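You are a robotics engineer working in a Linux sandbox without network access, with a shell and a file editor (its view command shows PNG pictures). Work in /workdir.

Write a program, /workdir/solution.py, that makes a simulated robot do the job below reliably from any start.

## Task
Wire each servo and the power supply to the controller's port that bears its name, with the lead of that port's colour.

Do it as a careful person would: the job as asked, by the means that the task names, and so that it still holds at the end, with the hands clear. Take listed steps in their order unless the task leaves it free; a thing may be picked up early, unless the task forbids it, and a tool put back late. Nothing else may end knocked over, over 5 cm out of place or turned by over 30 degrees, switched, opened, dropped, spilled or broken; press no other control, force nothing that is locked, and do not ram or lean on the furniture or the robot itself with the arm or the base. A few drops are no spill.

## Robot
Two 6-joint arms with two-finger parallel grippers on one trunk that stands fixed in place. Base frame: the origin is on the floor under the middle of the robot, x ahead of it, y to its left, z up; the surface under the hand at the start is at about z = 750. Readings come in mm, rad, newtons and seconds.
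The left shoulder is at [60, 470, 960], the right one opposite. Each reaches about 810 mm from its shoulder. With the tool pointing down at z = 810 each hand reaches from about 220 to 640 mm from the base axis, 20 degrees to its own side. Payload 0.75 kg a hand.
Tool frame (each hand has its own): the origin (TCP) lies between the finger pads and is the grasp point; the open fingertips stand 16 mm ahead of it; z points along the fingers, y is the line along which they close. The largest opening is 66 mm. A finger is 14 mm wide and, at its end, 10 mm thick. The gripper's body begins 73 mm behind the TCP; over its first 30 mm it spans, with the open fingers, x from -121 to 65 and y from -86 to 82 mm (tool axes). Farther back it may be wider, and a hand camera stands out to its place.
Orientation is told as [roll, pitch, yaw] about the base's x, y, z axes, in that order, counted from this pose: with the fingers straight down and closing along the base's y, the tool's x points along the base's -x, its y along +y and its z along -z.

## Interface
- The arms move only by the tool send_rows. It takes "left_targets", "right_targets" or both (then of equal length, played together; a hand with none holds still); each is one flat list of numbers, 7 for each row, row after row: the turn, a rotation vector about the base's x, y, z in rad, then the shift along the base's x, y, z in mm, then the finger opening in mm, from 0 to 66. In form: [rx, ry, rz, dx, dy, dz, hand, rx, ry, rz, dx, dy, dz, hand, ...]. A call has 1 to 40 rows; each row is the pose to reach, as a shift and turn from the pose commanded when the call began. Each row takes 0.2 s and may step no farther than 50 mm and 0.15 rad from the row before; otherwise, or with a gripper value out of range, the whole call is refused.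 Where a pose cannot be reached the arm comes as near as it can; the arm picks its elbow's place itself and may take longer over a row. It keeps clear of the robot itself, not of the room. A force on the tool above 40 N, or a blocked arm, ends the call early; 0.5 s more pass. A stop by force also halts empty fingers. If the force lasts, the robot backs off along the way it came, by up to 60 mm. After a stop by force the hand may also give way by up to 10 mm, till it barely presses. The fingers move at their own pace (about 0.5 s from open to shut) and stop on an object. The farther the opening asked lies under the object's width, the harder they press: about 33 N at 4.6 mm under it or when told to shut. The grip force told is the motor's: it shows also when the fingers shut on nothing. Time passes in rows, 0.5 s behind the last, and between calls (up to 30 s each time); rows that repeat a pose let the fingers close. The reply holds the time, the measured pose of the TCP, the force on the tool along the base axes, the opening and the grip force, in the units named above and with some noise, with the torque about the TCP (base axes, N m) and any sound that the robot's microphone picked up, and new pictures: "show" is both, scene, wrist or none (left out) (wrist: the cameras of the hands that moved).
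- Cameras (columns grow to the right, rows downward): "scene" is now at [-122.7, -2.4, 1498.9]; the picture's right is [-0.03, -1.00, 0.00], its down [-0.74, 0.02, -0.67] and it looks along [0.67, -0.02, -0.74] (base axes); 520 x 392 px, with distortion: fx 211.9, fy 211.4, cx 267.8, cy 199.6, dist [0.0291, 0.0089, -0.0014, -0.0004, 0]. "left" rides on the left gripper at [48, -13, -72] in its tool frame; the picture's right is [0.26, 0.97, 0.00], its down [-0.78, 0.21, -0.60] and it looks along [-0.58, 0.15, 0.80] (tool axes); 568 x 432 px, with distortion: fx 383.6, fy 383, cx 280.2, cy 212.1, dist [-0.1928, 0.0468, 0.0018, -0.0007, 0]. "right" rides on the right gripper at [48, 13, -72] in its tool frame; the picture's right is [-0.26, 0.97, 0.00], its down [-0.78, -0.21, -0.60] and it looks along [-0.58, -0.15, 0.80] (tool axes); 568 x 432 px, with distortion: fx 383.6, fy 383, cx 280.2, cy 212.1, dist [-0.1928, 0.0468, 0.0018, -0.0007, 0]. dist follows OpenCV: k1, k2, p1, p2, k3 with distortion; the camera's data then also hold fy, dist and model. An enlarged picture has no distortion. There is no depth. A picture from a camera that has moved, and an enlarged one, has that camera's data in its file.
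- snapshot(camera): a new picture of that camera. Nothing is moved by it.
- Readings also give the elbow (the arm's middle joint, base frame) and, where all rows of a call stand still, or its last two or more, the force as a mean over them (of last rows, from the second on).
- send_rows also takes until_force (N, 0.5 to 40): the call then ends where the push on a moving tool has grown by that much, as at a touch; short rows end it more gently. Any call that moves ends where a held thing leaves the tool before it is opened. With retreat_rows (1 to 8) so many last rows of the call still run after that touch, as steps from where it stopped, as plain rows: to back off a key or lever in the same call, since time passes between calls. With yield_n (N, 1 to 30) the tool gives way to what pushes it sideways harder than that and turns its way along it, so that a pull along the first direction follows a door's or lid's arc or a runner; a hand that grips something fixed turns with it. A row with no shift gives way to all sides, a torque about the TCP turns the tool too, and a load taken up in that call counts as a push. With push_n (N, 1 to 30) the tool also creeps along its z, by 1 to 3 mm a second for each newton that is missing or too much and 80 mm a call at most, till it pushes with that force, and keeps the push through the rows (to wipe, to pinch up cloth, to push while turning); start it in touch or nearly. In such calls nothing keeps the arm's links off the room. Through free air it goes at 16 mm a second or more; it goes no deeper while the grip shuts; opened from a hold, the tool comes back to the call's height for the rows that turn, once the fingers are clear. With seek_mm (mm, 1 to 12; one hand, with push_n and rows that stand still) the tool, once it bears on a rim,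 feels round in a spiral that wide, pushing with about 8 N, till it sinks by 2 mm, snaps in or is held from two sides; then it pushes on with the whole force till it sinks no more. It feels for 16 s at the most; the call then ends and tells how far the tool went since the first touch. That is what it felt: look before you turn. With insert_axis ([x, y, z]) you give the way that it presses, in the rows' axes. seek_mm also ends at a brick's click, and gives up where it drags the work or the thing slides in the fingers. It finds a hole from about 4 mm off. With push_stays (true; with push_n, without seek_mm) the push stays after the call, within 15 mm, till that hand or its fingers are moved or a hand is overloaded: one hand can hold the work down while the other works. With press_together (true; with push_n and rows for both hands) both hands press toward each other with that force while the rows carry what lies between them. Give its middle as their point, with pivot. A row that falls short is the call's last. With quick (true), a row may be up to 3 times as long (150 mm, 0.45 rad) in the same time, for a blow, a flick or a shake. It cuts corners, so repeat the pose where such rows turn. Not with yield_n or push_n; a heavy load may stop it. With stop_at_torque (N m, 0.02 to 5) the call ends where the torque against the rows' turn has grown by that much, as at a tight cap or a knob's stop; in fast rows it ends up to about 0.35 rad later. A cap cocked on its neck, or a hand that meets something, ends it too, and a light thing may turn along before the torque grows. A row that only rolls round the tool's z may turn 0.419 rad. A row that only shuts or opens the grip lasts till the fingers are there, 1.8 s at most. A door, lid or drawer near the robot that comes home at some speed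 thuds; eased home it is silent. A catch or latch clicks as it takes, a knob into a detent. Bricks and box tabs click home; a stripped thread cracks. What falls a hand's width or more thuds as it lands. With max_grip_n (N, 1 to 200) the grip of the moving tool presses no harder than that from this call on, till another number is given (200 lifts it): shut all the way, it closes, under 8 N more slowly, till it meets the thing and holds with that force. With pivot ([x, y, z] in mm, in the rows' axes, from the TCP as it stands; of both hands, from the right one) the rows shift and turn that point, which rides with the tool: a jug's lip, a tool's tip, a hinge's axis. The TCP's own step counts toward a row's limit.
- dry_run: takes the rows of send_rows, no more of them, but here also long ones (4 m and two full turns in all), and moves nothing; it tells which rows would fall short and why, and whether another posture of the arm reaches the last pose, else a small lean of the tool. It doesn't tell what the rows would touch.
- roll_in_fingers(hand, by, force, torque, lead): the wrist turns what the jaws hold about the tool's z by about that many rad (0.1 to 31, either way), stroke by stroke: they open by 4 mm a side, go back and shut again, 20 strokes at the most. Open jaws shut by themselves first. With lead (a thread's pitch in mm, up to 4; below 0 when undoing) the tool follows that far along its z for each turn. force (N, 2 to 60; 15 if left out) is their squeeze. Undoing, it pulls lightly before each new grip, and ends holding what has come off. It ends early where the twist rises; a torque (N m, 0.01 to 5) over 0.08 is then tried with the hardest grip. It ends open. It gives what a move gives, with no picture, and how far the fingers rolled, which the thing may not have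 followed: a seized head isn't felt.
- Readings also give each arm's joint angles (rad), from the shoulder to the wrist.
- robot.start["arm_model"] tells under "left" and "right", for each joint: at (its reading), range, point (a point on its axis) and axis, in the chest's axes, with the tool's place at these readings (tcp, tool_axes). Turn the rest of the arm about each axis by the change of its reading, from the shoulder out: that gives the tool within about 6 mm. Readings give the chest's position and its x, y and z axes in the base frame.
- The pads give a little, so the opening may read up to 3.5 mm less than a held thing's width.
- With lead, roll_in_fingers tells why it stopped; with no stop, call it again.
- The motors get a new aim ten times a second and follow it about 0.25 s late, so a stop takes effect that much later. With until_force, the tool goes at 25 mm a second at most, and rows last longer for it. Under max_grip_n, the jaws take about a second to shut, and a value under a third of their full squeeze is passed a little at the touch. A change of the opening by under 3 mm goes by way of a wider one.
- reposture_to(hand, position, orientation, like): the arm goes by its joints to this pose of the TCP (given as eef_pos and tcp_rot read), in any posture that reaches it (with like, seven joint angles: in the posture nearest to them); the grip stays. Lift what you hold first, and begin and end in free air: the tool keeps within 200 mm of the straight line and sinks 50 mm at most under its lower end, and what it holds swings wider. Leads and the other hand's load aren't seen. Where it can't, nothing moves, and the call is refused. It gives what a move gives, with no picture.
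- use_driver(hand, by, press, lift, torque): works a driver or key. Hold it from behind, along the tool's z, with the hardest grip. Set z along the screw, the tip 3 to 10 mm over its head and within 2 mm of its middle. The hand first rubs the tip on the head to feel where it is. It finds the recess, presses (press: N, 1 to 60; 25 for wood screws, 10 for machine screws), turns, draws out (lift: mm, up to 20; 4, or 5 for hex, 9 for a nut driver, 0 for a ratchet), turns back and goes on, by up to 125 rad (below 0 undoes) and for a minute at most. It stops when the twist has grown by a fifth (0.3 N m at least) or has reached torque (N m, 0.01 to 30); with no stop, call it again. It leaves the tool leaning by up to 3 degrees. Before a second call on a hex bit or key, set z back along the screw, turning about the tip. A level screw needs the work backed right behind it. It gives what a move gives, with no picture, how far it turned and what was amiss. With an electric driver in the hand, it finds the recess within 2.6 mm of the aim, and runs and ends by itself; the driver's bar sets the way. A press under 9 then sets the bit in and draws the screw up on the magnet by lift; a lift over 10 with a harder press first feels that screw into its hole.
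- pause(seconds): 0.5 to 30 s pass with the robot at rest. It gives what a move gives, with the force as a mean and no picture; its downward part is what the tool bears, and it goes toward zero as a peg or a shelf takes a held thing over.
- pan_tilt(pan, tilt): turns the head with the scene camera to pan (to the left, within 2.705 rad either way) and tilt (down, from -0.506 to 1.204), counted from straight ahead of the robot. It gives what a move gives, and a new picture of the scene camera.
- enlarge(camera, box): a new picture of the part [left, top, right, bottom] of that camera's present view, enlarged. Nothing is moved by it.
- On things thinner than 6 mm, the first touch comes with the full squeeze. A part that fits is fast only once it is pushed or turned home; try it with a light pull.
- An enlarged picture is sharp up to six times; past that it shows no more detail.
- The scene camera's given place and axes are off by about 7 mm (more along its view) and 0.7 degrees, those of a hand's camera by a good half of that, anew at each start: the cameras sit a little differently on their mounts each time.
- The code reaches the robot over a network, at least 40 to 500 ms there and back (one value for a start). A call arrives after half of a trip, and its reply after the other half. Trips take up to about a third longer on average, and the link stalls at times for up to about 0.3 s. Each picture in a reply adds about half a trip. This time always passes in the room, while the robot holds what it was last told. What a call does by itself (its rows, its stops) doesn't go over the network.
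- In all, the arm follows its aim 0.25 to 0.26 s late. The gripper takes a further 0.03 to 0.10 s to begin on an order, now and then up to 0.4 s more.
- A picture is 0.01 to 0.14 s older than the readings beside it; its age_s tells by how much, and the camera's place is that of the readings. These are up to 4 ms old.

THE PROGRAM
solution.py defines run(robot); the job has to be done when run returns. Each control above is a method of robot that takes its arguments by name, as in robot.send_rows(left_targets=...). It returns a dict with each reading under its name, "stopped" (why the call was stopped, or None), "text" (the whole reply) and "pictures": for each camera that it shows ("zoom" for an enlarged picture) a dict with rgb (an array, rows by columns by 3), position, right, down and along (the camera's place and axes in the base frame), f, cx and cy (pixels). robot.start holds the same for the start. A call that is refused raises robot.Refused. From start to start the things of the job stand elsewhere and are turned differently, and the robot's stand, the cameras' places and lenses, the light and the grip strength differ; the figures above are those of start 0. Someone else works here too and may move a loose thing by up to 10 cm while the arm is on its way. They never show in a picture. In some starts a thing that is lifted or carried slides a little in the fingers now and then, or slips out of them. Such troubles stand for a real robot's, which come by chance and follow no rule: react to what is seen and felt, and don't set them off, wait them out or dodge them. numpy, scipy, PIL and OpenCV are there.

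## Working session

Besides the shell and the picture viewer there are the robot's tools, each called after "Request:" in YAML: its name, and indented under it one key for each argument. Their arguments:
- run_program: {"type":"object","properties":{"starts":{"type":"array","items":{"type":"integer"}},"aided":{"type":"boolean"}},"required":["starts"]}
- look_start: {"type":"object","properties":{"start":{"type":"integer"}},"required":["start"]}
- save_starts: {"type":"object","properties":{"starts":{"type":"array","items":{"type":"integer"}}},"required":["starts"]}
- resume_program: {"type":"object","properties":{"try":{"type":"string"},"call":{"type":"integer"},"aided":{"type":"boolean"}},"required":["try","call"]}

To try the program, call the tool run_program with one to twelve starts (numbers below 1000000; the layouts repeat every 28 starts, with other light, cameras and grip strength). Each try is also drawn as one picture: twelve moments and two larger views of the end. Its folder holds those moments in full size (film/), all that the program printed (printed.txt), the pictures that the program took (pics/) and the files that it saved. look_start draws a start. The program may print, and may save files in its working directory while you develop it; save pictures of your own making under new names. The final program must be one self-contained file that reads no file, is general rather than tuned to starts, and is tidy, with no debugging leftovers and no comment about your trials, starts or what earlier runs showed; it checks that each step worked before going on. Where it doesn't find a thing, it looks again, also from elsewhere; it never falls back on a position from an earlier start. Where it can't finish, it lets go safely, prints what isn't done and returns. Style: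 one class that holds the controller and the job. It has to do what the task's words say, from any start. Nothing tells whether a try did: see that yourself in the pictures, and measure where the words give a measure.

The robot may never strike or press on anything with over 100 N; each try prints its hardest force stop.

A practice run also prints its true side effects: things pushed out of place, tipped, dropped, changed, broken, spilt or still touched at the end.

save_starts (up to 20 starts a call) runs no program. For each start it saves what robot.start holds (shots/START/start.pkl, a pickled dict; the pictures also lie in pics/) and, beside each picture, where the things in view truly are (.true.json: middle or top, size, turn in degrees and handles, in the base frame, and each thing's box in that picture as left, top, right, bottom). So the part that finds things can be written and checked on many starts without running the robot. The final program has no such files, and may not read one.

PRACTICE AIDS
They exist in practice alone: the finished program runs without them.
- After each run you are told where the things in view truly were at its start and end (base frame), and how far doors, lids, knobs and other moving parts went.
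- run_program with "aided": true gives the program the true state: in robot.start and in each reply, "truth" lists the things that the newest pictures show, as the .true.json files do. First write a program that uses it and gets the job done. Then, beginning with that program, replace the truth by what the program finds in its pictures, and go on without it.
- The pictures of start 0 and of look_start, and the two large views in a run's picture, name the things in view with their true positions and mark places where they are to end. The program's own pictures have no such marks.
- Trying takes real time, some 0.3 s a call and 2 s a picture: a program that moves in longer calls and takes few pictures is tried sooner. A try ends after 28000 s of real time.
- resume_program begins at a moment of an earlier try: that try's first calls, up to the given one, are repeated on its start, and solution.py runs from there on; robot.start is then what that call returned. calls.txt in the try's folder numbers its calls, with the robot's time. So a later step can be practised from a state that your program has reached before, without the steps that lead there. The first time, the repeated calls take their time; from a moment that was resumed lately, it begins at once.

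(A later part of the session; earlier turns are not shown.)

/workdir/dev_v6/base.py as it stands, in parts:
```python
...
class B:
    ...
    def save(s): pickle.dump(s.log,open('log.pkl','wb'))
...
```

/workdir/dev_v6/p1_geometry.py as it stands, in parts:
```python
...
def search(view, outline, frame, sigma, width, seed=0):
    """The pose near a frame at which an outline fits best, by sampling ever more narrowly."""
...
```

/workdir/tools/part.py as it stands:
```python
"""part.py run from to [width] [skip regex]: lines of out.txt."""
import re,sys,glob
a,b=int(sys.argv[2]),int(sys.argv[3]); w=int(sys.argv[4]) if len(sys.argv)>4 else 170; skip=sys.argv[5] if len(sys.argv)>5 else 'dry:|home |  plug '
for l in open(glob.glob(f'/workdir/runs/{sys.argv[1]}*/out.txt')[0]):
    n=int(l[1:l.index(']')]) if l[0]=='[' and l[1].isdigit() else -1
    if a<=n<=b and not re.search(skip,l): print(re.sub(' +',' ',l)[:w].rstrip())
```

```bash
cd /workdir; cp final_v6.py solution.py; cd tools; python3 sum.py 036 | cut -c1-250; python3 part.py 036 45 80 200
```

```text
== 036_start7401 All leads are plugged in. steps 8 failed 0 short: [0.2, 0.0, -0.1, -0.0, 0.0, -0.2, -0.5, -0.2]
[56] conn L y-146,108>-21 (18,0,0,1) 0.0 snap
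[100] move L g-101,343>-176 (33,0,0,1) 4.4 lay[ -85. -205. 8.5] [ 0. 0. -45.]
[137] conn R g-85,-205>-176 (23,0,0,1) 0.3 snap
[184] conn L g-110,210>63 (18,0,0,1) 0.0 snap
[233] conn L b-134,391>-63 (28,0,0,1) 0.3 snap
[276] conn L b-150,325>165 (18,0,0,1) 0.2 snap
[333] conn L r-37,378>21 (18,0,0,1) 0.0 snap
[380] conn L r-89,410>275 (13,0,0,-3) 0.6 snap
[45] learn right 155 0.79 [-0.1 0.2 0.1 0.9 -0.4 -0.9] sd [0.5 0.6 0.5 2.8 1.7 2.7] True
[47] go right [ -92.3 -216.1 128.4] miss [-0.3 0.1 0. 1.2 -3.1 -1.8] F [1.8, 2.6, 1.9]
[49] learn right 129 0.79 [-0.2 -0.1 -0.2 0.7 0.7 0.7] sd [0.9 0.8 0.6 2.8 3.6 2.2] True
[55] crossings {}
[55] PLAN ['yellow', 'green', 'blue', 'red']
[56] option connect yellow [-146.5 107.6] left (18, 0, 0, 1, False) 0.0
[56] STEP connect left yellow [-146.5 107.6 6.5] -> -21.0 (18, 0, 0, 1, False) 0.0 t 614.3
[57] go left [-149.2 85.9 145. ] miss [-0.9 -1.4 -0.1 0.6 -6.1 -0.3] F [-3.6, 4.5, -0.1]
[58] go left [-149.2 85.9 73.6] miss [ 0.3 0.1 -0.1 0.7 3.3 -1.7] F [1.6, -0.9, 1.3]
[60] see yellow [-147.3 109. 5.5] [ 0.7 -1.4 82.7] 112 0.98
[61] option connect yellow [-147.3 109. ] left (18, 0, 0, 1, False) 0.0
[62] go left [-150.1 87.3 72.7] miss [-0.1 0. -0.1 0.9 1.8 -0.5] F [0.4, -1.3, 1.9]
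[62] DO connect left yellow [-147.3 109. 5.5] -> -21.0 (18, 0, 0, 1, False) 0.0
[63] run_up left [-148.4 100.5 31.8] gain 1 miss [ 0.1 0. 0.3 0.2 0.2 -2.3] F [0.3, -0.9, 2.8]
[65] see yellow [-147.5 108.5 6.4] [ 1. -0.8 82.6] 110 0.99
[66] go left [-148. 104.6 18.4] miss [-0.1 0. -0. -0.9 -0. 0.1] F [0.7, -0.2, 1.9]
[67] closed 14.7 before [ 0.1 0.9 12.5] [ 1. 17.3 -0. ]
[69] go left [-148.2 95.8 46.3] miss [ 0. -0.3 -0.2 -0. 0.5 1. ] F [0.8, -1.0, -4.1]
[71] held [ 0. 0. 11.5] [-0.4 17.4 -0.5] 64 0.9 at [-147.8 98.5 35.1] w 14.7
[71] route [(-148, 94, 88), (-109, 76, 88), (-70, 58, 89)] [0. 0.1 0.1 0.2 0.2]
[73] go left [-70. -21.1 89. ] miss [ 0.1 -0. -0.1 -2.4 2.6 -2.2] F [1.0, -2.6, 0.9]
[75] held [ 0.4 0. 10.9] [ 0. 17.6 0.1] 73 1.0 at [-64.9 -23.4 80.3] w 14.7
[75] learn left 87 1.0 [-0. 0. 0. 0.5 -0.1 -0.3] sd [0.5 0.5 0.5 1.5 1.5 1.6] True
[77] go left [-51.5 -21. 56.7] miss [-0.1 -0. 0.2 -0.9 -0.3 -0.2] F [-4.8, 5.6, -0.2]
[78] run_up left [-39.5 -21. 56.7] gain 1 miss [ 0.1 0.1 0.1 -1.3 0. -0.9] F [-5.9, 5.7, 0.3]
[80] held [ 0.6 0. 10.6] [ 0.2 18. 0.2] 73 0.99 at [-35.3 -21. 47.2] w 14.7
[80] learn left 48 1.0 [-0.1 0. -0. -0.7 -0.4 1. ] sd [0.5 0.5 0.5 1.5 1.5 1.5] True
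```

```bash
cd /workdir; python3 - <<'E'
import glob,re,numpy as np
rows=[]
for f in sorted(glob.glob('runs/03[25]_*/out.txt')+glob.glob('runs/029_*/out.txt')):
    L=open(f).read().splitlines()
    for i,l in enumerate(L):
        if 'pulled; short' in l:
            nxt=[m for m in L[i+1:i+4] if 'pushed again' in m or 'NOTE' in m]
            held=[m for m in L[i-2:i] if ' held ' in m]
            pushed=[m for m in L[i-5:i] if ' pushed [' in m]
            pa=[m for m in nxt if 'pushed again' in m]
            if not pa or not held or not pushed: print(f[5:19],l,nxt[:1]); continue
            num=lambda s:[float(x) for x in re.findall(r'-?\d+\.?\d*',s.split(']',1)[1])]
            a=num(pa[0]); p=num(pushed[-1]); short=num(l)[0]
            at=[float(x) for x in re.search(r'at \[(.*?)\]',held[-1])[1].split()]
            rows.append((short,a[0]-at[0],np.linalg.norm(a[3:6]),np.linalg.norm(p[3:6]),np.linalg.norm(num(l)[1:4])))
R=np.array(rows); print(len(R))
for k,n in enumerate(('short','advance','F again','F first','F pull')): print(n,np.percentile(R[:,k],[0,5,25,50,75,95,99,100]).round(1))
print(R[R[:,0]>1].round(1))
E
grep -n "def push_home" -A22 dev/p4_job.py dev/p3_arm.py | cut -c1-170
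```

```text
029_start7308/ [415]   pulled; short 8.51 [-2.8, -10.5, 0.3] []
029_start7308/ [435]   pulled; short 8.89 [-2.9, -11.4, 0.0] []
029_start7313/ [647]   pulled; short -0.21 [2.6, 2.7, 1.7] ['[648]   pushed again [ -14.2 -173.4   46.5] [-17.   -9.4   3.8]']
029_start7316/ [265]   pulled; short 1.67 [-4.1, -7.8, 0.3] []
029_start7316/ [284]   pulled; short 3.84 [-5.5, -3.9, 1.0] []
029_start7316/ [305]   pulled; short 1.5 [-5.4, -5.3, 1.4] ['[306]   pushed again [-15.4  64.5  41. ] [-12.4   3.8   5.4]']
029_start7329/ [465]   pulled; short 1.6 [-12.8, -3.0, 4.3] []
029_start7329/ [483]   pulled; short 4.37 [2.0, -1.4, -0.4] []
029_start7329/ [502]   pulled; short 4.29 [-10.4, 2.0, -0.2] []
029_start7329/ [562]   pulled; short -4.6 [0.6, -1.4, 0.0] ['[563]   pushed again [-9.  55.9 43.8] [-16.4  16.4   7.8]']
029_start7329/ [608]   pulled; short 1.68 [-5.0, -6.3, 0.2] []
029_start7329/ [628]   pulled; short 1.52 [-5.5, -6.4, 1.0] []
029_start7329/ [646]   pulled; short -4.29 [6.7, -8.2, 2.4] ['[647]   pushed again [-9.9 62.5 42.9] [-19.6  19.3   4.7]']
035_start7446/ [531]   pulled; short -0.42 [10.6, -11.2, 2.4] ['[532]    NOTE: stopped in row 5 (left hand): the force on the tool passed its limit at 40 N (the readings are from after the stop);  [-0.1, -0.4, 0.0]']
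035_start7446/ [566]   pulled; short -0.61 [4.7, -6.8, 1.0] ['[567]   pushed again [-13.8 -64.   45.4] [-19.6  16.8   3.9]']
243
short [-6.6 -0.7 -0.2  0.2  0.5  1.1  1.4  1.6]
advance [-0.8  0.   0.2  0.2  0.3  0.6  0.9  1.5]
F again [ 9.5 18.1 19.6 21.4 23.6 26.3 28.4 29. ]
F first [ 0.7  1.9  3.9  5.4  6.4  9.9 14.2 17.4]
F pull [ 2.7  4.1  5.4  6.6  8.4 10.9 13.7 14.6]
[[ 1.   0.2 21.6  0.7  7.1]
 [ 1.1  0.1 21.9  5.8  4.7]
 [ 1.   0.2 25.4  6.4 10.3]
 [ 1.3  0.5 26.5  1.5  4.8]
 [ 1.2  0.3 23.8  1.7  5.4]
 [ 1.   0.3 29.  11.7 10.5]
 [ 1.4  0.3 23.9  7.7  4.4]
 [ 1.1  0.3 24.9  2.7  8.2]
 [ 1.   0.2 25.3  8.7  7.3]
 [ 1.2  0.3 18.9  5.   5.5]
 [ 1.1  0.3 17.9  5.1  5.7]
 [ 1.6  0.4 26.1  2.   8.8]
 [ 1.1  0.3 21.6  4.1  6.2]
 [ 1.4  0.8 23.5  1.9 10.9]
 [ 1.   0.3 26.4  8.9  9.8]
 [ 1.1  0.2 24.7  2.5  4.8]
 [ 1.6  0.2 22.8  2.5  5.3]
 [ 1.2  0.6 24.3  6.2  9.6]]
dev/p4_job.py:427:    def push_home(self, hand, rows, **options):
dev/p4_job.py-428-        """Push the held plug in; it is home if it snapped or has gone all the way, and stays under a light pull."""
dev/p4_job.py-429-        held, inward = self.arms[hand].held, self.rail[:3, 0].tolist()
dev/p4_job.py-430-        self.send(hand, np.zeros((rows, 6)), insert_axis=inward, **options)
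dev/p4_job.py-431-        snapped = "snap" in self.reply["text"]
dev/p4_job.py-432-        log("  pushed", (self.tool(hand) @ held.pose)[:3, 3], self.force(hand))  # dev
dev/p4_job.py-433-        if not snapped:
dev/p4_job.py-434-            self.send(hand, np.zeros((5, 6)), yield_n=2)
dev/p4_job.py-435-            log("  relaxed", (self.tool(hand) @ held.pose)[:3, 3], self.force(hand))  # dev
dev/p4_job.py-436-        self.shift(hand, np.r_[0, 0, 0, -3, 0, 0])
dev/p4_job.py-437-        sounds = self.reply["text"]
dev/p4_job.py-438-        self.see_held(hand)
dev/p4_job.py-439-        miss = twist_between(self.tool(hand) @ held.pose, socket_pose(held.socket))[3:]
dev/p4_job.py-440-        log("  pulled; short", miss[0], self.reply[hand + "_wrist_force"])  # dev
dev/p4_job.py-441-        if "pop" in sounds or (np.linalg.norm(miss) > 2 and not snapped):
dev/p4_job.py-442-            return False
dev/p4_job.py-443-        self.send(hand, np.zeros((5, 6)), insert_axis=inward, push_n=6)
dev/p4_job.py-444-        log("  pushed again", (self.tool(hand) @ held.pose)[:3, 3], self.force(hand))  # dev
dev/p4_job.py-445-        return True
dev/p4_job.py-446-
dev/p4_job.py-447-    def let_go(self, hand):
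dev/p4_job.py-448-        """Open the fingers and draw them back, wider if they rub on what they held."""
dev/p4_job.py-449-        arm, start = self.arms[hand], self.tool(hand)
```

```bash
cd /workdir; cmp solution.py final_v6.py && echo final; sed -n 336,545p solution.py; grep -n -i "open(\|pickle\|start 0\|trial\|debug\|# dev\|truth" solution.py
```

```text
final
        frames[:, :3, :3] = turns @ frame[:3, :3]
        frames[:, :3, 3] = turns @ (frame[:3, 3] - pivot) + pivot + draws[:, 3:] * sigma[3:]
        scores = contrast(view, outline, frames, width * shrink) - 0.08 * (draws ** 2).sum(1)
        order = np.argsort(-scores)[:30]
        mean, covariance = draws[order].mean(0), 1.3 * np.cov(draws[order].T) + 1e-3 * np.eye(6)
    return frames[order[0]]


def measure_edges(view, outline, frame, reach):
    """Where the picture has an outline's edges, looking up to reach mm to either side of them."""
    points = carry(frame, outline[:, :3])
    pixels = project(view, points)
    along = project(view, points + 0.1 * outline[:, 3:6] @ frame[:3, :3].T) - pixels
    along /= np.linalg.norm(along, axis=1, keepdims=True) + 1e-9
    normal = along[:, ::-1] * [-1, 1]
    scale = 10 * ((project(view, points + 0.1 * outline[:, 6:9] @ frame[:3, :3].T) - pixels) * normal).sum(1)
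    normal, scale = normal * np.sign(scale)[:, None], np.abs(scale)
    line = outline[:, 12] > 0
    usable = in_picture(view, pixels, 4) & (scale > np.where(line, 1.0, 0.4))
    if not usable.any():
        return None
    pixel_scale = np.median(scale[usable])
    blur = max(0.7, 0.15 * pixel_scale)
    span = max(2.0, reach * pixel_scale)
    offsets = np.arange(-span - 4 * blur, span + 4 * blur, blur / 3)
    strip = pixels[:, None] + offsets[None, :, None] * normal[:, None]
    colours = sum(sample(view.rgb, strip + k * blur * along[:, None], cv2.INTER_CUBIC) for k in (-1.5, 0, 1.5))
    profile = (colours * outline[:, None, 9:12]).sum(-1) / 3
    response = np.where(line[:, None], -50 * gaussian_filter1d(profile, 5, order=2, truncate=7),
                        7.5 * gaussian_filter1d(profile, 3, order=1))
    peaks = (response == maximum_filter1d(response, 5)) & (np.abs(offsets) <= span)
    rows = np.arange(len(outline))
    ranked = peaks * response * np.exp(-(offsets / span) ** 2)
    at = np.clip(ranked.argmax(1), 1, len(offsets) - 2)
    before, peak, after = (response[rows, at + k] for k in (-1, 0, 1))
    offset = offsets[at] + blur / 6 * (before - after) / np.minimum(before - 2 * peak + after, -1e-6)
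    found = usable & peaks[rows, at] & (peak > 9)
    return Record(points=outline[found, :3], pixels=(pixels + offset[:, None] * normal)[found],
                  normal=normal[found], scale=pixel_scale, usable=usable.sum())


def fit(views, outline_of, frame, sigma, reach, guess=None):
    """Refine a thing's pose on its edges; outline_of(view, pose) gives those that can be seen.

    The pose is expected within sigma of the frame. The result holds the pose, the information
    that the pictures give on it, and the number and share of the edge points that agree with it.
    """
    prior, current = np.diag(sigma ** -2.0), frame if guess is None else guess
    result = Record(pose=current, information=np.zeros((6, 6)), count=0, share=0.0)
    probes = np.diag(spread(0.01, 0.01))
    for reach in reach * np.array([1, 0.8, 0.55, 0.35, 0.25, 0.25]):
        seen = [(view, measure_edges(view, outline, current, max(reach, 0.6)))
                for view in views if len(outline := outline_of(view, current))]
        seen = [(view, edges) for view, edges in seen if edges and len(edges.points)]
        if not seen:
            return result

        def misses(trial):
            return np.concatenate([((project(view, carry(trial, edges.points)) - edges.pixels) * edges.normal).sum(1)
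                                   for view, edges in seen])

        scale = np.concatenate([np.full(len(edges.points), edges.scale) for _, edges in seen])
        noise = np.maximum(0.5, 0.15 * scale)
        tolerance = np.maximum(noise, 0.3 * reach * scale)
        miss = misses(current)
        slopes = np.array([(misses(nudged(current, probe)) - miss) / probe.sum() for probe in probes]).T
        offset, step = twist_between(frame, current), np.zeros(6)
        for _ in range(8):
            agreement = 1 / (1 + ((miss + slopes @ step) / tolerance) ** 2) ** 2
            weights = agreement / (2 * noise) ** 2
            information = slopes.T @ (slopes * weights[:, None])
            step = -np.linalg.solve(information + prior, slopes.T @ (weights * miss) + prior @ offset)
        current = nudged(current, step)
        count = int((np.abs(miss + slopes @ step) < 2 * noise).sum())
        result = Record(pose=current, information=information, count=count,
                        share=count / sum(edges.usable for _, edges in seen))
    return result


# Finding the parts in pictures.

def find_controller(views):
    """The rail's pose in the base frame and the controller's ports, by their two rows of coloured labels."""
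    step, best = 1.5, (0.35, None, None)
    xs, ys = np.arange(280, 740, step), np.arange(-450, 450, step)
    places = (np.arange(len(HUES)) - 1.5) * PORT_PITCH
    for yaw in np.radians(np.arange(-24, 25, 4)):
        table = pose(turn(yaw * Z), TABLE_Z * Z)
        rows = [colour_masks(mosaic(views, carry(table, grid(xs, ys, origin=origin))))
                for origin in ((TOP_LABEL_X, 0, TOP_Z), (0, 0, LABEL_Z))]
        cover = {colour: cv2.blur(sum(np.float32(row[colour]) for row in rows) / 2, (27, 9)) for colour in HUES}
        for order in permutations(HUES):
            score = sum(np.roll(cover[colour], -round(y / step), 1) for colour, y in zip(order, places)) / len(HUES)
            i, j = np.unravel_index(score.argmax(), score.shape)
            if score[i, j] > best[0]:
                best = score[i, j], table @ pose(None, (xs[i], ys[j], 0)), order
    if best[1] is None:
        return None, []
    return best[1], [Record(y=y, colour=colour, port=True, round=False, pale=False, taken=False, short=None)
                     for colour, y in zip(best[2], places)]


def find_devices(views, ports):
    """For each port the socket of the device that bears its name, by matching the lettering of the labels."""
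    step = 0.4
    ys, origin = np.arange(-480, 480, step), np.array([TOP_LABEL_X, 0, TOP_Z])
    band = mosaic(views, grid(np.arange(-12, 12, step), ys, origin=origin)).mean(-1)
    across, along = np.arange(-6.6, 6.7, step), np.arange(-22, 22.1, step)
    ys = ys[len(along) // 2:len(ys) - len(along) // 2]
    matches = []
    for port in ports:
        likeness = []
        for tall, wide in product((1.0, 1.08, 1.16), (1.12, 1.18)):
            label = mosaic(views, grid(across / tall, along / wide, origin=origin + port.y * Y))
            paper = np.median(label[[1, 2, -3, -2]].reshape(-1, 3), axis=0)
            ink = np.linalg.norm(label - paper, axis=-1).astype(np.float32)
            likeness.append(cv2.matchTemplate(-band, ink, cv2.TM_CCOEFF_NORMED).max(0))
        matches.append(np.max(likeness, 0) * (np.abs(ys) > 2.6 * PORT_PITCH))
    matches, devices = np.array(matches), []
    for _ in ports:
        name, at = np.unravel_index(matches.argmax(), matches.shape)
        if matches[name, at] < 0.55:
            return []
        face = mosaic(views, grid(np.arange(-18.0, 18), np.arange(22.0, 56), (Y, Z), ys[at] * Y))
        devices.append(Record(y=ys[at], colour=ports[name].colour, port=False, round=False, pale=False,
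                              taken=False, short=None, shade=np.median(face)))
        matches[name], matches[:, np.abs(ys - ys[at]) < DEVICE_LABEL] = 0, 0
    supply = max(devices, key=lambda device: device.shade)
    supply.pale = True
    for socket in devices + ports:
        socket.round = socket.colour == supply.colour
    return devices


def rail_outline(sockets, solids=(), origin=(0, 0, 0)):
    """A function for fit that gives the edges of sockets and labels that the solids leave in sight."""
    def outline_of(view, frame):
        eye = carry(inverse(frame), view.pose[:3, 3]) + origin
        rows = [label_outline(socket, eye[2] - TOP_Z > 0.29 * (TOP_LABEL_X - eye[0])) for socket in sockets]
        rows = np.vstack(rows + [socket_outline(socket) for socket in sockets if not socket.taken])
        rows[:, :3] -= origin
        points = carry(frame, rows[:, :3])
        return rows[in_picture(view, project(view, points)) & ~hidden(view.pose[:3, 3], points, solids)]
    return outline_of


def body_outline(colour, solids=()):
    """A function for fit that gives a plug's contour, less what is behind the solids."""
    def outline_of(view, frame):
        rows = plug_outline(carry(inverse(frame), view.pose[:3, 3]), colour)
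        return rows[~hidden(view.pose[:3, 3], carry(frame, rows[:, :3]), solids)]
    return outline_of


def best_view(views, point):
    return min(views, key=lambda view: np.abs(project(view, point) / view.rgb.shape[1::-1] - 0.5).max())


def socket_pose(socket, short=0.0):
    """The pose of a plug that is so far short of being home."""
    return pose(None, (SEATED_X - short, socket.y, SOCKET_Z))


def track(view, outline_of, frame, sigma, reach, tries=1):
    """Search for a thing near a frame and fit its pose, afresh till it fits well or the tries are used up."""
    outline, fits = outline_of(view, frame), []
    while len(fits) < tries and not any(found.share > 0.85 for found in fits):
        searchable = (outline[:, 12] == 0).sum() > 20
        guess = search(view, outline, frame, sigma, 1.4 * reach, len(fits)) if searchable else frame
        fits.append(fit([view], outline_of, frame, sigma, reach, guess))
    return max(fits, key=lambda found: found.share * found.count)


def track_plug(view, colour, frame, sigma, rolls, solids=()):
    """Fit a plug near a frame, rolling it by each of these degrees until it fits well."""
    best = None
    for roll in np.radians(rolls):
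        found = track(view, body_outline(colour, solids), rolled(frame, roll), sigma, 1.5)
        found.share *= found.count > 20
        if best is None or found.share > best.share + 0.05:
            best = found
        if best.share > 0.9:
            break
    return best


def shortfall(view, socket):
    """How far a plug in a socket is short of being home; None for an empty socket."""
    points = carry(socket_pose(socket), grid(np.linspace(-13, 7, 9), np.linspace(-4, 4, 5), origin=BODY[2] * Z))
    if colour_masks(sample(view.rgb, project(view, points)))[socket.colour].mean() < 0.7:
        return None
    found = track_plug(view, socket.colour, socket_pose(socket, 1.0), spread((2, 1.5, 4), (3, 1.5, 0.2)),
                       ROLLS if socket.round else (0,))
    nose = carry(found.pose, BODY[0] * X) - carry(socket_pose(socket), BODY[0] * X)
    return -nose[0] if found.share > 0.5 and abs(nose[1]) < 3 else None


def make_plug(colour, place, seen=True):
    """A plug. Planning gives it its socket and, if it has to wait, a berth to which it may be hoisted."""
    return Record(colour=colour, pose=place, seen=seen, socket=None, berth=None, hoist=False)


def find_plugs(views, colours, xs, ys):
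    """What may be plugs of some colours within a part of the table, the likeliest first; xs and ys step by 1 mm."""
    masks, plugs = colour_masks(mosaic(views, grid(xs, ys, origin=BODY[2] * Z))), []
    for colour in colours:
        mask = np.float32(masks[colour])
        density = cv2.GaussianBlur(mask, None, 5) * (cv2.blur(mask, (45, 45)) < 0.7)
        for _ in range(12):
            i, j = np.unravel_index(density.argmax(), density.shape)
393:        def misses(trial):
394:            return np.concatenate([((project(view, carry(trial, edges.points)) - edges.pixels) * edges.normal).sum(1)
```

Request:
run_program:
  starts: [280019,280020,280024,280026,560000,560002,560003,560008,840011,840012,840015,840021]

```text
start 280019: the program ran to its end; ended at 1202 s after 615 calls; force stops 0; side effects: none; picture: runs/037_start280019/film.png
truly, at the start (base frame, mm): green lead middle [370.0, -16.0, 753.0]; green plug middle [387.0, 216.0, 756.0], turned 0.0 degrees; green plug middle [353.0, -248.0, 756.0], turned 178.0 degrees; red lead middle [411.0, 87.0, 753.0]; red plug middle [393.0, 321.0, 756.0], turned 4.0 degrees; red plug middle [429.0, -147.0, 756.0], turned -176.0 degrees; yellow lead middle [341.0, 69.0, 754.0]; yellow plug middle [319.0, 301.0, 756.0], turned 11.0 degrees; yellow plug middle [371.0, -162.0, 757.0], turned -164.0 degrees; blue lead middle [365.0, -46.0, 754.0]; blue plug middle [284.0, 173.0, 756.0], turned 26.0 degrees; blue plug middle [413.0, -274.0, 756.0], turned -177.0 degrees; fat round brush middle [670.0, -15.0, 754.0], turned -1.0 degrees; small canvas panel middle [683.0, -238.0, 755.0], turned -92.0 degrees; small canvas panel middle [685.0, -235.0, 752.0], turned -88.0 degrees
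truly, at the end (base frame, mm): green lead middle [350.0, -48.0, 770.0]; green plug middle [458.0, 73.0, 796.0], turned -90.0 degrees; green plug middle [458.0, -165.0, 796.0], turned -90.0 degrees; red lead middle [352.0, 156.0, 772.0]; red plug middle [459.0, 285.0, 796.0], turned -90.0 degrees; red plug middle [459.0, 31.0, 796.0], turned -90.0 degrees; yellow lead middle [353.0, -141.0, 773.0]; yellow plug middle [458.0, -11.0, 796.0], turned -90.0 degrees; yellow plug middle [458.0, -270.0, 796.0], turned -90.0 degrees; blue lead middle [348.0, 59.0, 771.0]; blue plug middle [458.0, 175.0, 796.0], turned -90.0 degrees; blue plug middle [458.0, -53.0, 796.0], turned -90.0 degrees
truly, parts that move: top drawer cabinet drawer slides from 0 (shut) to 455 (open) mm: 0 at the start, 0 to 0 on the way, 0 at the end; black turntable turns from 0 (shut) to 360 (open) degrees: -0 at the start, -0 to -0 on the way, -0 at the end
All leads are plugged in.

start 280020: the program ran to its end; ended at 1264 s after 605 calls; force stops 0; side effects: none; picture: runs/037_start280020/film.png
truly, at the start (base frame, mm): green lead middle [382.0, 15.0, 753.0]; green plug middle [405.0, 248.0, 756.0], turned -6.0 degrees; green plug middle [360.0, -218.0, 756.0], turned 174.0 degrees; red lead middle [423.0, 169.0, 753.0]; red plug middle [423.0, 403.0, 756.0], turned 0.0 degrees; red plug middle [422.0, -66.0, 756.0], turned 180.0 degrees; yellow lead middle [341.0, 182.0, 753.0]; yellow plug middle [343.0, 417.0, 756.0], turned 0.0 degrees; yellow plug middle [340.0, -52.0, 756.0], turned 180.0 degrees; blue lead middle [317.0, 7.0, 753.0]; blue plug middle [315.0, 242.0, 756.0], turned 0.0 degrees; blue plug middle [318.0, -227.0, 756.0], turned -180.0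 degrees; flat brush middle [670.0, 215.0, 754.0], turned -2.0 degrees; liner brush middle [665.0, 150.0, 753.0], turned 3.0 degrees
truly, at the end (base frame, mm): green lead middle [350.0, 52.0, 771.0]; green plug middle [458.0, 173.0, 797.0], turned -90.0 degrees; green plug middle [458.0, -65.0, 796.0], turned -90.0 degrees; red lead middle [352.0, 255.0, 772.0]; red plug middle [459.0, 385.0, 796.0], turned -90.0 degrees; red plug middle [459.0, 131.0, 796.0], turned -90.0 degrees; yellow lead middle [353.0, -43.0, 772.0]; yellow plug middle [458.0, 89.0, 796.0], turned -90.0 degrees; yellow plug middle [458.0, -170.0, 796.0], turned -90.0 degrees; blue lead middle [348.0, 159.0, 771.0]; blue plug middle [458.0, 275.0, 797.0], turned -90.0 degrees; blue plug middle [458.0, 47.0, 796.0], turned -90.0 degrees
truly, parts that move: top drawer cabinet drawer slides from 0 (shut) to 455 (open) mm: 0 at the start, 0 to 0 on the way, 0 at the end; black turntable turns from 0 (shut) to 360 (open) degrees: -0 at the start, -0 to -0 on the way, -0 at the end
All leads are plugged in.

start 280024: the program ran to its end; ended at 1411 s after 707 calls; force stops 1, the hardest at 40 N; side effects: none; picture: runs/037_start280024/film.png
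truly, at the start (base frame, mm): green lead middle [411.0, -16.0, 753.0]; green plug middle [418.0, 218.0, 756.0], turned -2.0 degrees; green plug middle [404.0, -251.0, 756.0], turned 178.0 degrees; red lead middle [480.0, -14.0, 753.0]; red plug middle [477.0, 221.0, 756.0], turned 1.0 degrees; red plug middle [482.0, -248.0, 756.0], turned -179.0 degrees; yellow lead middle [381.0, 110.0, 753.0]; yellow plug middle [383.0, 345.0, 756.0], turned -1.0 degrees; yellow plug middle [378.0, -124.0, 756.0], turned 179.0 degrees; blue lead middle [353.0, -13.0, 753.0]; blue plug middle [346.0, 222.0, 756.0], turned 2.0 degrees; blue plug middle [359.0, -247.0, 756.0], turned -178.0 degrees
truly, at the end (base frame, mm): green lead middle [399.0, -41.0, 771.0]; green plug middle [508.0, 73.0, 797.0], turned -90.0 degrees; green plug middle [507.0, -165.0, 796.0], turned -91.0 degrees; red lead middle [402.0, 156.0, 772.0]; red plug middle [509.0, 285.0, 797.0], turned -90.0 degrees; red plug middle [509.0, 31.0, 796.0], turned -90.0 degrees; yellow lead middle [403.0, -139.0, 772.0]; yellow plug middle [508.0, -11.0, 796.0], turned -90.0 degrees; yellow plug middle [508.0, -270.0, 796.0], turned -90.0 degrees; blue lead middle [399.0, 61.0, 772.0]; blue plug middle [508.0, 175.0, 796.0], turned -90.0 degrees; blue plug middle [508.0, -53.0, 796.0], turned -90.0 degrees
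truly, parts that move: top drawer cabinet drawer slides from 0 (shut) to 455 (open) mm: 0 at the start, 0 to 0 on the way, 0 at the end; black turntable turns from 0 (shut) to 360 (open) degrees: -0 at the start, -0 to -0 on the way, -0 at the end
All leads are plugged in.

start 280026: the program ran to its end; ended at 1188 s after 642 calls; force stops 0; side effects: none; picture: runs/037_start280026/film.png
truly, at the start (base frame, mm): green lead middle [421.0, 100.0, 753.0]; green plug middle [420.0, 334.0, 756.0], turned 0.0 degrees; green plug middle [423.0, -135.0, 756.0], turned -180.0 degrees; red lead middle [462.0, 198.0, 753.0]; red plug middle [460.0, 433.0, 756.0], turned 1.0 degrees; red plug middle [464.0, -37.0, 756.0], turned -179.0 degrees; yellow lead middle [371.0, 202.0, 753.0]; yellow plug middle [340.0, 433.0, 756.0], turned -1.0 degrees; yellow plug middle [402.0, -29.0, 756.0], turned 175.0 degrees; blue lead middle [361.0, 93.0, 754.0]; blue plug middle [372.0, 327.0, 756.0], turned -1.0 degrees; blue plug middle [361.0, -141.0, 756.0], turned 178.0 degrees
truly, at the end (base frame, mm): green lead middle [399.0, 52.0, 771.0]; green plug middle [508.0, 173.0, 796.0], turned -90.0 degrees; green plug middle [508.0, -65.0, 796.0], turned -90.0 degrees; red lead middle [402.0, 255.0, 772.0]; red plug middle [509.0, 385.0, 797.0], turned -90.0 degrees; red plug middle [509.0, 131.0, 796.0], turned -90.0 degrees; yellow lead middle [403.0, -43.0, 772.0]; yellow plug middle [508.0, 89.0, 796.0], turned -90.0 degrees; yellow plug middle [508.0, -170.0, 796.0], turned -90.0 degrees; blue lead middle [398.0, 159.0, 771.0]; blue plug middle [508.0, 275.0, 797.0], turned -90.0 degrees; blue plug middle [508.0, 47.0, 796.0], turned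 -90.0 degrees
truly, parts that move: top drawer cabinet drawer slides from 0 (shut) to 455 (open) mm: 0 at the start, 0 to 0 on the way, 0 at the end; black turntable turns from 0 (shut) to 360 (open) degrees: -0 at the start, -0 to -0 on the way, -0 at the end
All leads are plugged in.

start 560000: the program ran to its end; ended at 1073 s after 580 calls; force stops 0; side effects: none; picture: runs/037_start560000/film.png
truly, at the start (base frame, mm): green lead middle [318.0, -58.0, 753.0]; green plug middle [324.0, 176.0, 756.0], turned -1.0 degrees; green plug middle [313.0, -292.0, 756.0], turned 179.0 degrees; red lead middle [379.0, -30.0, 753.0]; red plug middle [370.0, 204.0, 756.0], turned 2.0 degrees; red plug middle [387.0, -265.0, 756.0], turned -178.0 degrees; yellow lead middle [265.0, 65.0, 754.0]; yellow plug middle [289.0, 278.0, 756.0], turned -41.0 degrees; yellow plug middle [288.0, -161.0, 756.0], turned 168.0 degrees; blue lead middle [287.0, 61.0, 753.0]; blue plug middle [334.0, 290.0, 756.0], turned -14.0 degrees; blue plug middle [244.0, -169.0, 756.0], turned 170.0 degrees; fat round brush middle [620.0, -15.0, 754.0], turned -1.0 degrees; small canvas panel middle [633.0, -238.0, 755.0], turned -92.0 degrees; small canvas panel middle [635.0, -235.0, 752.0], turned -88.0 degrees
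truly, at the end (base frame, mm): green lead middle [300.0, -48.0, 770.0]; green plug middle [408.0, 73.0, 796.0], turned -90.0 degrees; green plug middle [408.0, -165.0, 796.0], turned -90.0 degrees; red lead middle [303.0, 157.0, 771.0]; red plug middle [409.0, 285.0, 796.0], turned -90.0 degrees; red plug middle [409.0, 31.0, 796.0], turned -90.0 degrees; yellow lead middle [303.0, -142.0, 773.0]; yellow plug middle [408.0, -11.0, 796.0], turned -90.0 degrees; yellow plug middle [408.0, -270.0, 796.0], turned -90.0 degrees; blue lead middle [297.0, 62.0, 771.0]; blue plug middle [408.0, 175.0, 796.0], turned -90.0 degrees; blue plug middle [408.0, -52.0, 796.0], turned -93.0 degrees
truly, parts that move: black turntable turns from 0 (shut) to 360 (open) degrees: -0 at the start, -0 to -0 on the way, -0 at the end
All leads are plugged in.

start 560002: the program ran to its end; ended at 1533 s after 715 calls; force stops 0; side effects: none; picture: runs/037_start560002/film.png
truly, at the start (base frame, mm): green lead middle [323.0, 41.0, 753.0]; green plug middle [337.0, 275.0, 756.0], turned -4.0 degrees; green plug middle [301.0, -192.0, 756.0], turned 178.0 degrees; red lead middle [378.0, 174.0, 753.0]; red plug middle [376.0, 408.0, 756.0], turned 1.0 degrees; red plug middle [381.0, -61.0, 756.0], turned -179.0 degrees; yellow lead middle [299.0, 107.0, 753.0]; yellow plug middle [312.0, 341.0, 756.0], turned -4.0 degrees; yellow plug middle [318.0, -125.0, 757.0], turned -170.0 degrees; blue lead middle [249.0, 30.0, 753.0]; blue plug middle [258.0, 264.0, 756.0], turned -2.0 degrees; blue plug middle [241.0, -205.0, 756.0], turned 178.0 degrees; fat round brush middle [620.0, 35.0, 754.0], turned -1.0 degrees; small canvas panel middle [633.0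, -188.0, 755.0], turned -92.0 degrees; small canvas panel middle [635.0, -185.0, 752.0], turned -88.0 degrees; flat brush middle [620.0, 165.0, 754.0], turned -2.0 degrees
truly, at the end (base frame, mm): green lead middle [300.0, 0.0, 770.0]; green plug middle [408.0, 123.0, 796.0], turned -90.0 degrees; green plug middle [408.0, -115.0, 796.0], turned -90.0 degrees; red lead middle [302.0, 205.0, 772.0]; red plug middle [409.0, 335.0, 796.0], turned -90.0 degrees; red plug middle [409.0, 81.0, 796.0], turned -90.0 degrees; yellow lead middle [302.0, -92.0, 772.0]; yellow plug middle [408.0, 39.0, 796.0], turned -90.0 degrees; yellow plug middle [408.0, -220.0, 796.0], turned -90.0 degrees; blue lead middle [299.0, 110.0, 770.0]; blue plug middle [408.0, 225.0, 796.0], turned -90.0 degrees; blue plug middle [408.0, -3.0, 796.0], turned -90.0 degrees
truly, parts that move: black turntable turns from 0 (shut) to 360 (open) degrees: -0 at the start, -0 to -0 on the way, -0 at the end
the hand did not get where it was sent; looking again
the blue plug sits badly in the fingers; looking again
All leads are plugged in.

start 560003: the program ran to its end; ended at 1252 s after 714 calls; force stops 1, the hardest at 40 N; side effects: none; picture: runs/037_start560003/film.png
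truly, at the start (base frame, mm): green lead middle [456.0, -17.0, 753.0]; green plug middle [447.0, 217.0, 756.0], turned 2.0 degrees; green plug middle [464.0, -251.0, 756.0], turned -178.0 degrees; red lead middle [475.0, 72.0, 753.0]; red plug middle [466.0, 307.0, 756.0], turned 2.0 degrees; red plug middle [481.0, -162.0, 756.0], turned -180.0 degrees; yellow lead middle [498.0, -71.0, 753.0]; yellow plug middle [494.0, 163.0, 756.0], turned 0.0 degrees; yellow plug middle [497.0, -306.0, 756.0], turned 178.0 degrees; blue lead middle [408.0, -134.0, 753.0]; blue plug middle [360.0, 95.0, 756.0], turned 12.0 degrees; blue plug middle [456.0, -364.0, 756.0], turned -168.0 degrees
truly, at the end (base frame, mm): green lead middle [400.0, -95.0, 771.0]; green plug middle [508.0, 23.0, 796.0], turned -90.0 degrees; green plug middle [508.0, -215.0, 796.0], turned -90.0 degrees; red lead middle [402.0, 106.0, 771.0]; red plug middle [509.0, 235.0, 796.0], turned -90.0 degrees; red plug middle [509.0, -20.0, 796.0], turned -88.0 degrees; yellow lead middle [403.0, -192.0, 771.0]; yellow plug middle [508.0, -61.0, 796.0], turned -90.0 degrees; yellow plug middle [508.0, -320.0, 796.0], turned -90.0 degrees; blue lead middle [399.0, 11.0, 770.0]; blue plug middle [508.0, 125.0, 797.0], turned -90.0 degrees; blue plug middle [508.0, -103.0, 796.0], turned -90.0 degrees
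truly, parts that move: top drawer cabinet drawer slides from 0 (shut) to 455 (open) mm: 0 at the start, 0 to 0 on the way, 0 at the end; black turntable turns from 0 (shut) to 360 (open) degrees: -0 at the start, -0 to -0 on the way, -0 at the end
All leads are plugged in.

start 560008: the program ran to its end; ended at 1292 s after 758 calls; force stops 0; side effects: none; picture: runs/037_start560008/film.png
truly, at the start (base frame, mm): green lead middle [449.0, -91.0, 753.0]; green plug middle [450.0, 144.0, 756.0], turned 1.0 degrees; green plug middle [455.0, -324.0, 756.0], turned -171.0 degrees; red lead middle [470.0, -5.0, 753.0]; red plug middle [477.0, 230.0, 756.0], turned -2.0 degrees; red plug middle [466.0, -240.0, 756.0], turned 180.0 degrees; yellow lead middle [371.0, 67.0, 754.0]; yellow plug middle [371.0, 301.0, 756.0], turned 0.0 degrees; yellow plug middle [385.0, -167.0, 756.0], turned -177.0 degrees; blue lead middle [388.0, -7.0, 757.0]; blue plug middle [502.0, 189.0, 762.0], turned -51.0 degrees; blue plug middle [355.0, -233.0, 756.0], turned -173.0 degrees
truly, at the end (base frame, mm): green lead middle [400.0, -98.0, 770.0]; green plug middle [508.0, 23.0, 796.0], turned -90.0 degrees; green plug middle [508.0, -215.0, 796.0], turned -90.0 degrees; red lead middle [402.0, 107.0, 772.0]; red plug middle [509.0, 235.0, 797.0], turned -90.0 degrees; red plug middle [509.0, -19.0, 796.0], turned -90.0 degrees; yellow lead middle [403.0, -189.0, 773.0]; yellow plug middle [508.0, -61.0, 796.0], turned -90.0 degrees; yellow plug middle [508.0, -320.0, 796.0], turned -90.0 degrees; blue lead middle [398.0, 10.0, 771.0]; blue plug middle [508.0, 125.0, 796.0], turned -90.0 degrees; blue plug middle [508.0, -103.0, 796.0],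 turned -90.0 degrees
truly, parts that move: top drawer cabinet drawer slides from 0 (shut) to 455 (open) mm: 0 at the start, 0 to 0 on the way, 0 at the end; black turntable turns from 0 (shut) to 360 (open) degrees: -0 at the start, -0 to -0 on the way, -0 at the end
the hand did not get where it was sent; looking again
All leads are plugged in.

start 840011: the program ran to its end; ended at 1225 s after 618 calls; force stops 0; side effects: none; picture: runs/037_start840011/film.png
truly, at the start (base frame, mm): green lead middle [395.0, 95.0, 753.0]; green plug middle [388.0, 329.0, 756.0], turned 2.0 degrees; green plug middle [402.0, -140.0, 756.0], turned -178.0 degrees; red lead middle [412.0, 193.0, 753.0]; red plug middle [413.0, 427.0, 756.0], turned -1.0 degrees; red plug middle [422.0, -42.0, 756.0], turned -176.0 degrees; yellow lead middle [323.0, 170.0, 753.0]; yellow plug middle [312.0, 404.0, 756.0], turned 0.0 degrees; yellow plug middle [333.0, -65.0, 756.0], turned -179.0 degrees; blue lead middle [343.0, 56.0, 753.0]; blue plug middle [345.0, 290.0, 756.0], turned -6.0 degrees; blue plug middle [353.0, -179.0, 756.0], turned -179.0 degrees
truly, at the end (base frame, mm): green lead middle [350.0, 52.0, 771.0]; green plug middle [458.0, 173.0, 797.0], turned -90.0 degrees; green plug middle [458.0, -65.0, 796.0], turned -90.0 degrees; red lead middle [352.0, 255.0, 772.0]; red plug middle [459.0, 385.0, 796.0], turned -90.0 degrees; red plug middle [459.0, 131.0, 796.0], turned -90.0 degrees; yellow lead middle [353.0, -43.0, 772.0]; yellow plug middle [458.0, 89.0, 796.0], turned -90.0 degrees; yellow plug middle [458.0, -170.0, 796.0], turned -90.0 degrees; blue lead middle [348.0, 159.0, 771.0]; blue plug middle [458.0, 275.0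, 796.0], turned -90.0 degrees; blue plug middle [458.0, 47.0, 796.0], turned -90.0 degrees
truly, parts that move: top drawer cabinet drawer slides from 0 (shut) to 455 (open) mm: 0 at the start, 0 to 0 on the way, 0 at the end; black turntable turns from 0 (shut) to 360 (open) degrees: -0 at the start, -0 to -0 on the way, -0 at the end
All leads are plugged in.

start 840012: the program ran to its end; ended at 1280 s after 693 calls; force stops 0; side effects: none; picture: runs/037_start840012/film.png
truly, at the start (base frame, mm): green lead middle [443.0, -170.0, 753.0]; green plug middle [447.0, 65.0, 756.0], turned 1.0 degrees; green plug middle [438.0, -404.0, 756.0], turned 179.0 degrees; red lead middle [482.0, 9.0, 753.0]; red plug middle [477.0, 244.0, 756.0], turned 1.0 degrees; red plug middle [487.0, -226.0, 756.0], turned -179.0 degrees; yellow lead middle [438.0, -61.0, 754.0]; yellow plug middle [422.0, 171.0, 756.0], turned -7.0 degrees; yellow plug middle [472.0, -291.0, 756.0], turned -180.0 degrees; blue lead middle [356.0, -125.0, 753.0]; blue plug middle [356.0, 109.0, 756.0], turned 0.0 degrees; blue plug middle [357.0, -360.0, 756.0], turned -180.0 degrees
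truly, at the end (base frame, mm): green lead middle [400.0, -147.0, 770.0]; green plug middle [508.0, -27.0, 796.0], turned -90.0 degrees; green plug middle [508.0, -265.0, 796.0], turned -90.0 degrees; red lead middle [402.0, 57.0, 771.0]; red plug middle [509.0, 185.0, 797.0], turned -90.0 degrees; red plug middle [509.0, -69.0, 796.0], turned -90.0 degrees; yellow lead middle [403.0, -240.0, 773.0]; yellow plug middle [508.0, -111.0, 797.0], turned -90.0 degrees; yellow plug middle [508.0, -370.0, 796.0], turned -90.0 degrees; blue lead middle [400.0, -37.0, 770.0]; blue plug middle [508.0, 75.0, 797.0], turned -90.0 degrees; blue plug middle [508.0, -153.0, 796.0], turned -90.0 degrees
truly, parts that move: top drawer cabinet drawer slides from 0 (shut) to 455 (open) mm: 0 at the start, 0 to 0 on the way, 0 at the end; black turntable turns from 0 (shut) to 360 (open) degrees: -0 at the start, -0 to -0 on the way, -0 at the end
All leads are plugged in.

start 840015: the program ran to its end; ended at 1448 s after 680 calls; force stops 0; side effects: none; picture: runs/037_start840015/film.png
truly, at the start (base frame, mm): green lead middle [438.0, -57.0, 754.0]; green plug middle [423.0, 175.0, 756.0], turned 6.0 degrees; green plug middle [473.0, -285.0, 756.0], turned -164.0 degrees; red lead middle [445.0, 61.0, 754.0]; red plug middle [443.0, 295.0, 756.0], turned 5.0 degrees; red plug middle [420.0, -171.0, 757.0], turned 168.0 degrees; yellow lead middle [391.0, 124.0, 753.0]; yellow plug middle [391.0, 359.0, 756.0], turned 0.0 degrees; yellow plug middle [391.0, -110.0, 756.0], turned 180.0 degrees; blue lead middle [363.0, -61.0, 753.0]; blue plug middle [377.0, 173.0, 756.0], turned -4.0 degrees; blue plug middle [349.0, -295.0, 756.0],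 turned 176.0 degrees
truly, at the end (base frame, mm): green lead middle [401.0, -45.0, 769.0]; green plug middle [508.0, 73.0, 796.0], turned -90.0 degrees; green plug middle [508.0, -165.0, 796.0], turned -90.0 degrees; red lead middle [403.0, 156.0, 771.0]; red plug middle [509.0, 285.0, 796.0], turned -90.0 degrees; red plug middle [509.0, 31.0, 796.0], turned -90.0 degrees; yellow lead middle [403.0, -141.0, 771.0]; yellow plug middle [508.0, -11.0, 796.0], turned -90.0 degrees; yellow plug middle [508.0, -270.0, 796.0], turned -90.0 degrees; blue lead middle [399.0, 60.0, 770.0]; blue plug middle [508.0, 175.0, 797.0], turned -90.0 degrees; blue plug middle [508.0, -53.0, 796.0], turned -90.0 degrees
truly, parts that move: top drawer cabinet drawer slides from 0 (shut) to 455 (open) mm: 0 at the start, 0 to 0 on the way, 0 at the end; black turntable turns from 0 (shut) to 360 (open) degrees: -0 at the start, -0 to -0 on the way, -0 at the end
All leads are plugged in.

start 840021: the program ran to its end; ended at 1409 s after 715 calls; force stops 1, the hardest at 40 N; side effects: none; picture: runs/037_start840021/film.png
truly, at the start (base frame, mm): green lead middle [423.0, -116.0, 753.0]; green plug middle [448.0, 117.0, 756.0], turned -6.0 degrees; green plug middle [398.0, -350.0, 756.0], turned 174.0 degrees; red lead middle [492.0, -35.0, 754.0]; red plug middle [495.0, 199.0, 756.0], turned 3.0 degrees; red plug middle [482.0, -269.0, 756.0], turned 179.0 degrees; yellow lead middle [479.0, 51.0, 754.0]; yellow plug middle [473.0, 283.0, 756.0], turned 1.0 degrees; yellow plug middle [543.0, -165.0, 765.0], turned -144.0 degrees; blue lead middle [383.0, -9.0, 753.0]; blue plug middle [380.0, 224.0, 756.0], turned 3.0 degrees; blue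 plug middle [338.0, -236.0, 756.0], turned 156.0 degrees
truly, at the end (base frame, mm): green lead middle [401.0, -94.0, 770.0]; green plug middle [508.0, 23.0, 796.0], turned -90.0 degrees; green plug middle [508.0, -215.0, 796.0], turned -90.0 degrees; red lead middle [403.0, 107.0, 771.0]; red plug middle [509.0, 235.0, 796.0], turned -90.0 degrees; red plug middle [509.0, -19.0, 796.0], turned -91.0 degrees; yellow lead middle [403.0, -191.0, 771.0]; yellow plug middle [508.0, -61.0, 796.0], turned -90.0 degrees; yellow plug middle [508.0, -320.0, 796.0], turned -90.0 degrees; blue lead middle [399.0, 11.0, 770.0]; blue plug middle [508.0, 125.0, 796.0], turned -90.0 degrees; blue plug middle [508.0, -103.0, 796.0], turned -90.0 degrees
truly, parts that move: top drawer cabinet drawer slides from 0 (shut) to 455 (open) mm: 0 at the start, 0 to 0 on the way, 0 at the end; black turntable turns from 0 (shut) to 360 (open) degrees: -0 at the start, -0 to -0 on the way, -0 at the end
All leads are plugged in.
```

```bash
cd /workdir; python3 - <<'E'
from PIL import Image, ImageDraw
import glob
W,H=520,392
starts=[560000,280024,560003]
im=Image.new('RGB',(W*3,H*3))
for r,s in enumerate(starts):
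    fs=sorted(glob.glob(f'runs/037_start{s}/pics/*_zoom.png'),key=lambda f:int(f.split('/')[-1].split('_')[0]))[-5:-2]
    for k,f in enumerate(fs[::-1]):
        p=Image.open(f).convert('RGB').resize((W,H)); ImageDraw.Draw(p).text((4,4),str(s),fill=(255,0,255))
        im.paste(p,(k*W,r*H))
im.save('view/ends.png')
E
cmp solution.py final_v6.py && cmp solution.py runs/037_start560000/solution.py && echo "final in place"; cat runs/03[47]_*/printed.txt | sort | uniq -c
```

```text
final in place
     24 All leads are plugged in.
      1 a plug slipped out of the fingers; looking again
      1 the blue plug sits badly in the fingers; looking again
      2 the green plug sits badly in the fingers; looking again
      7 the hand did not get where it was sent; looking again
```

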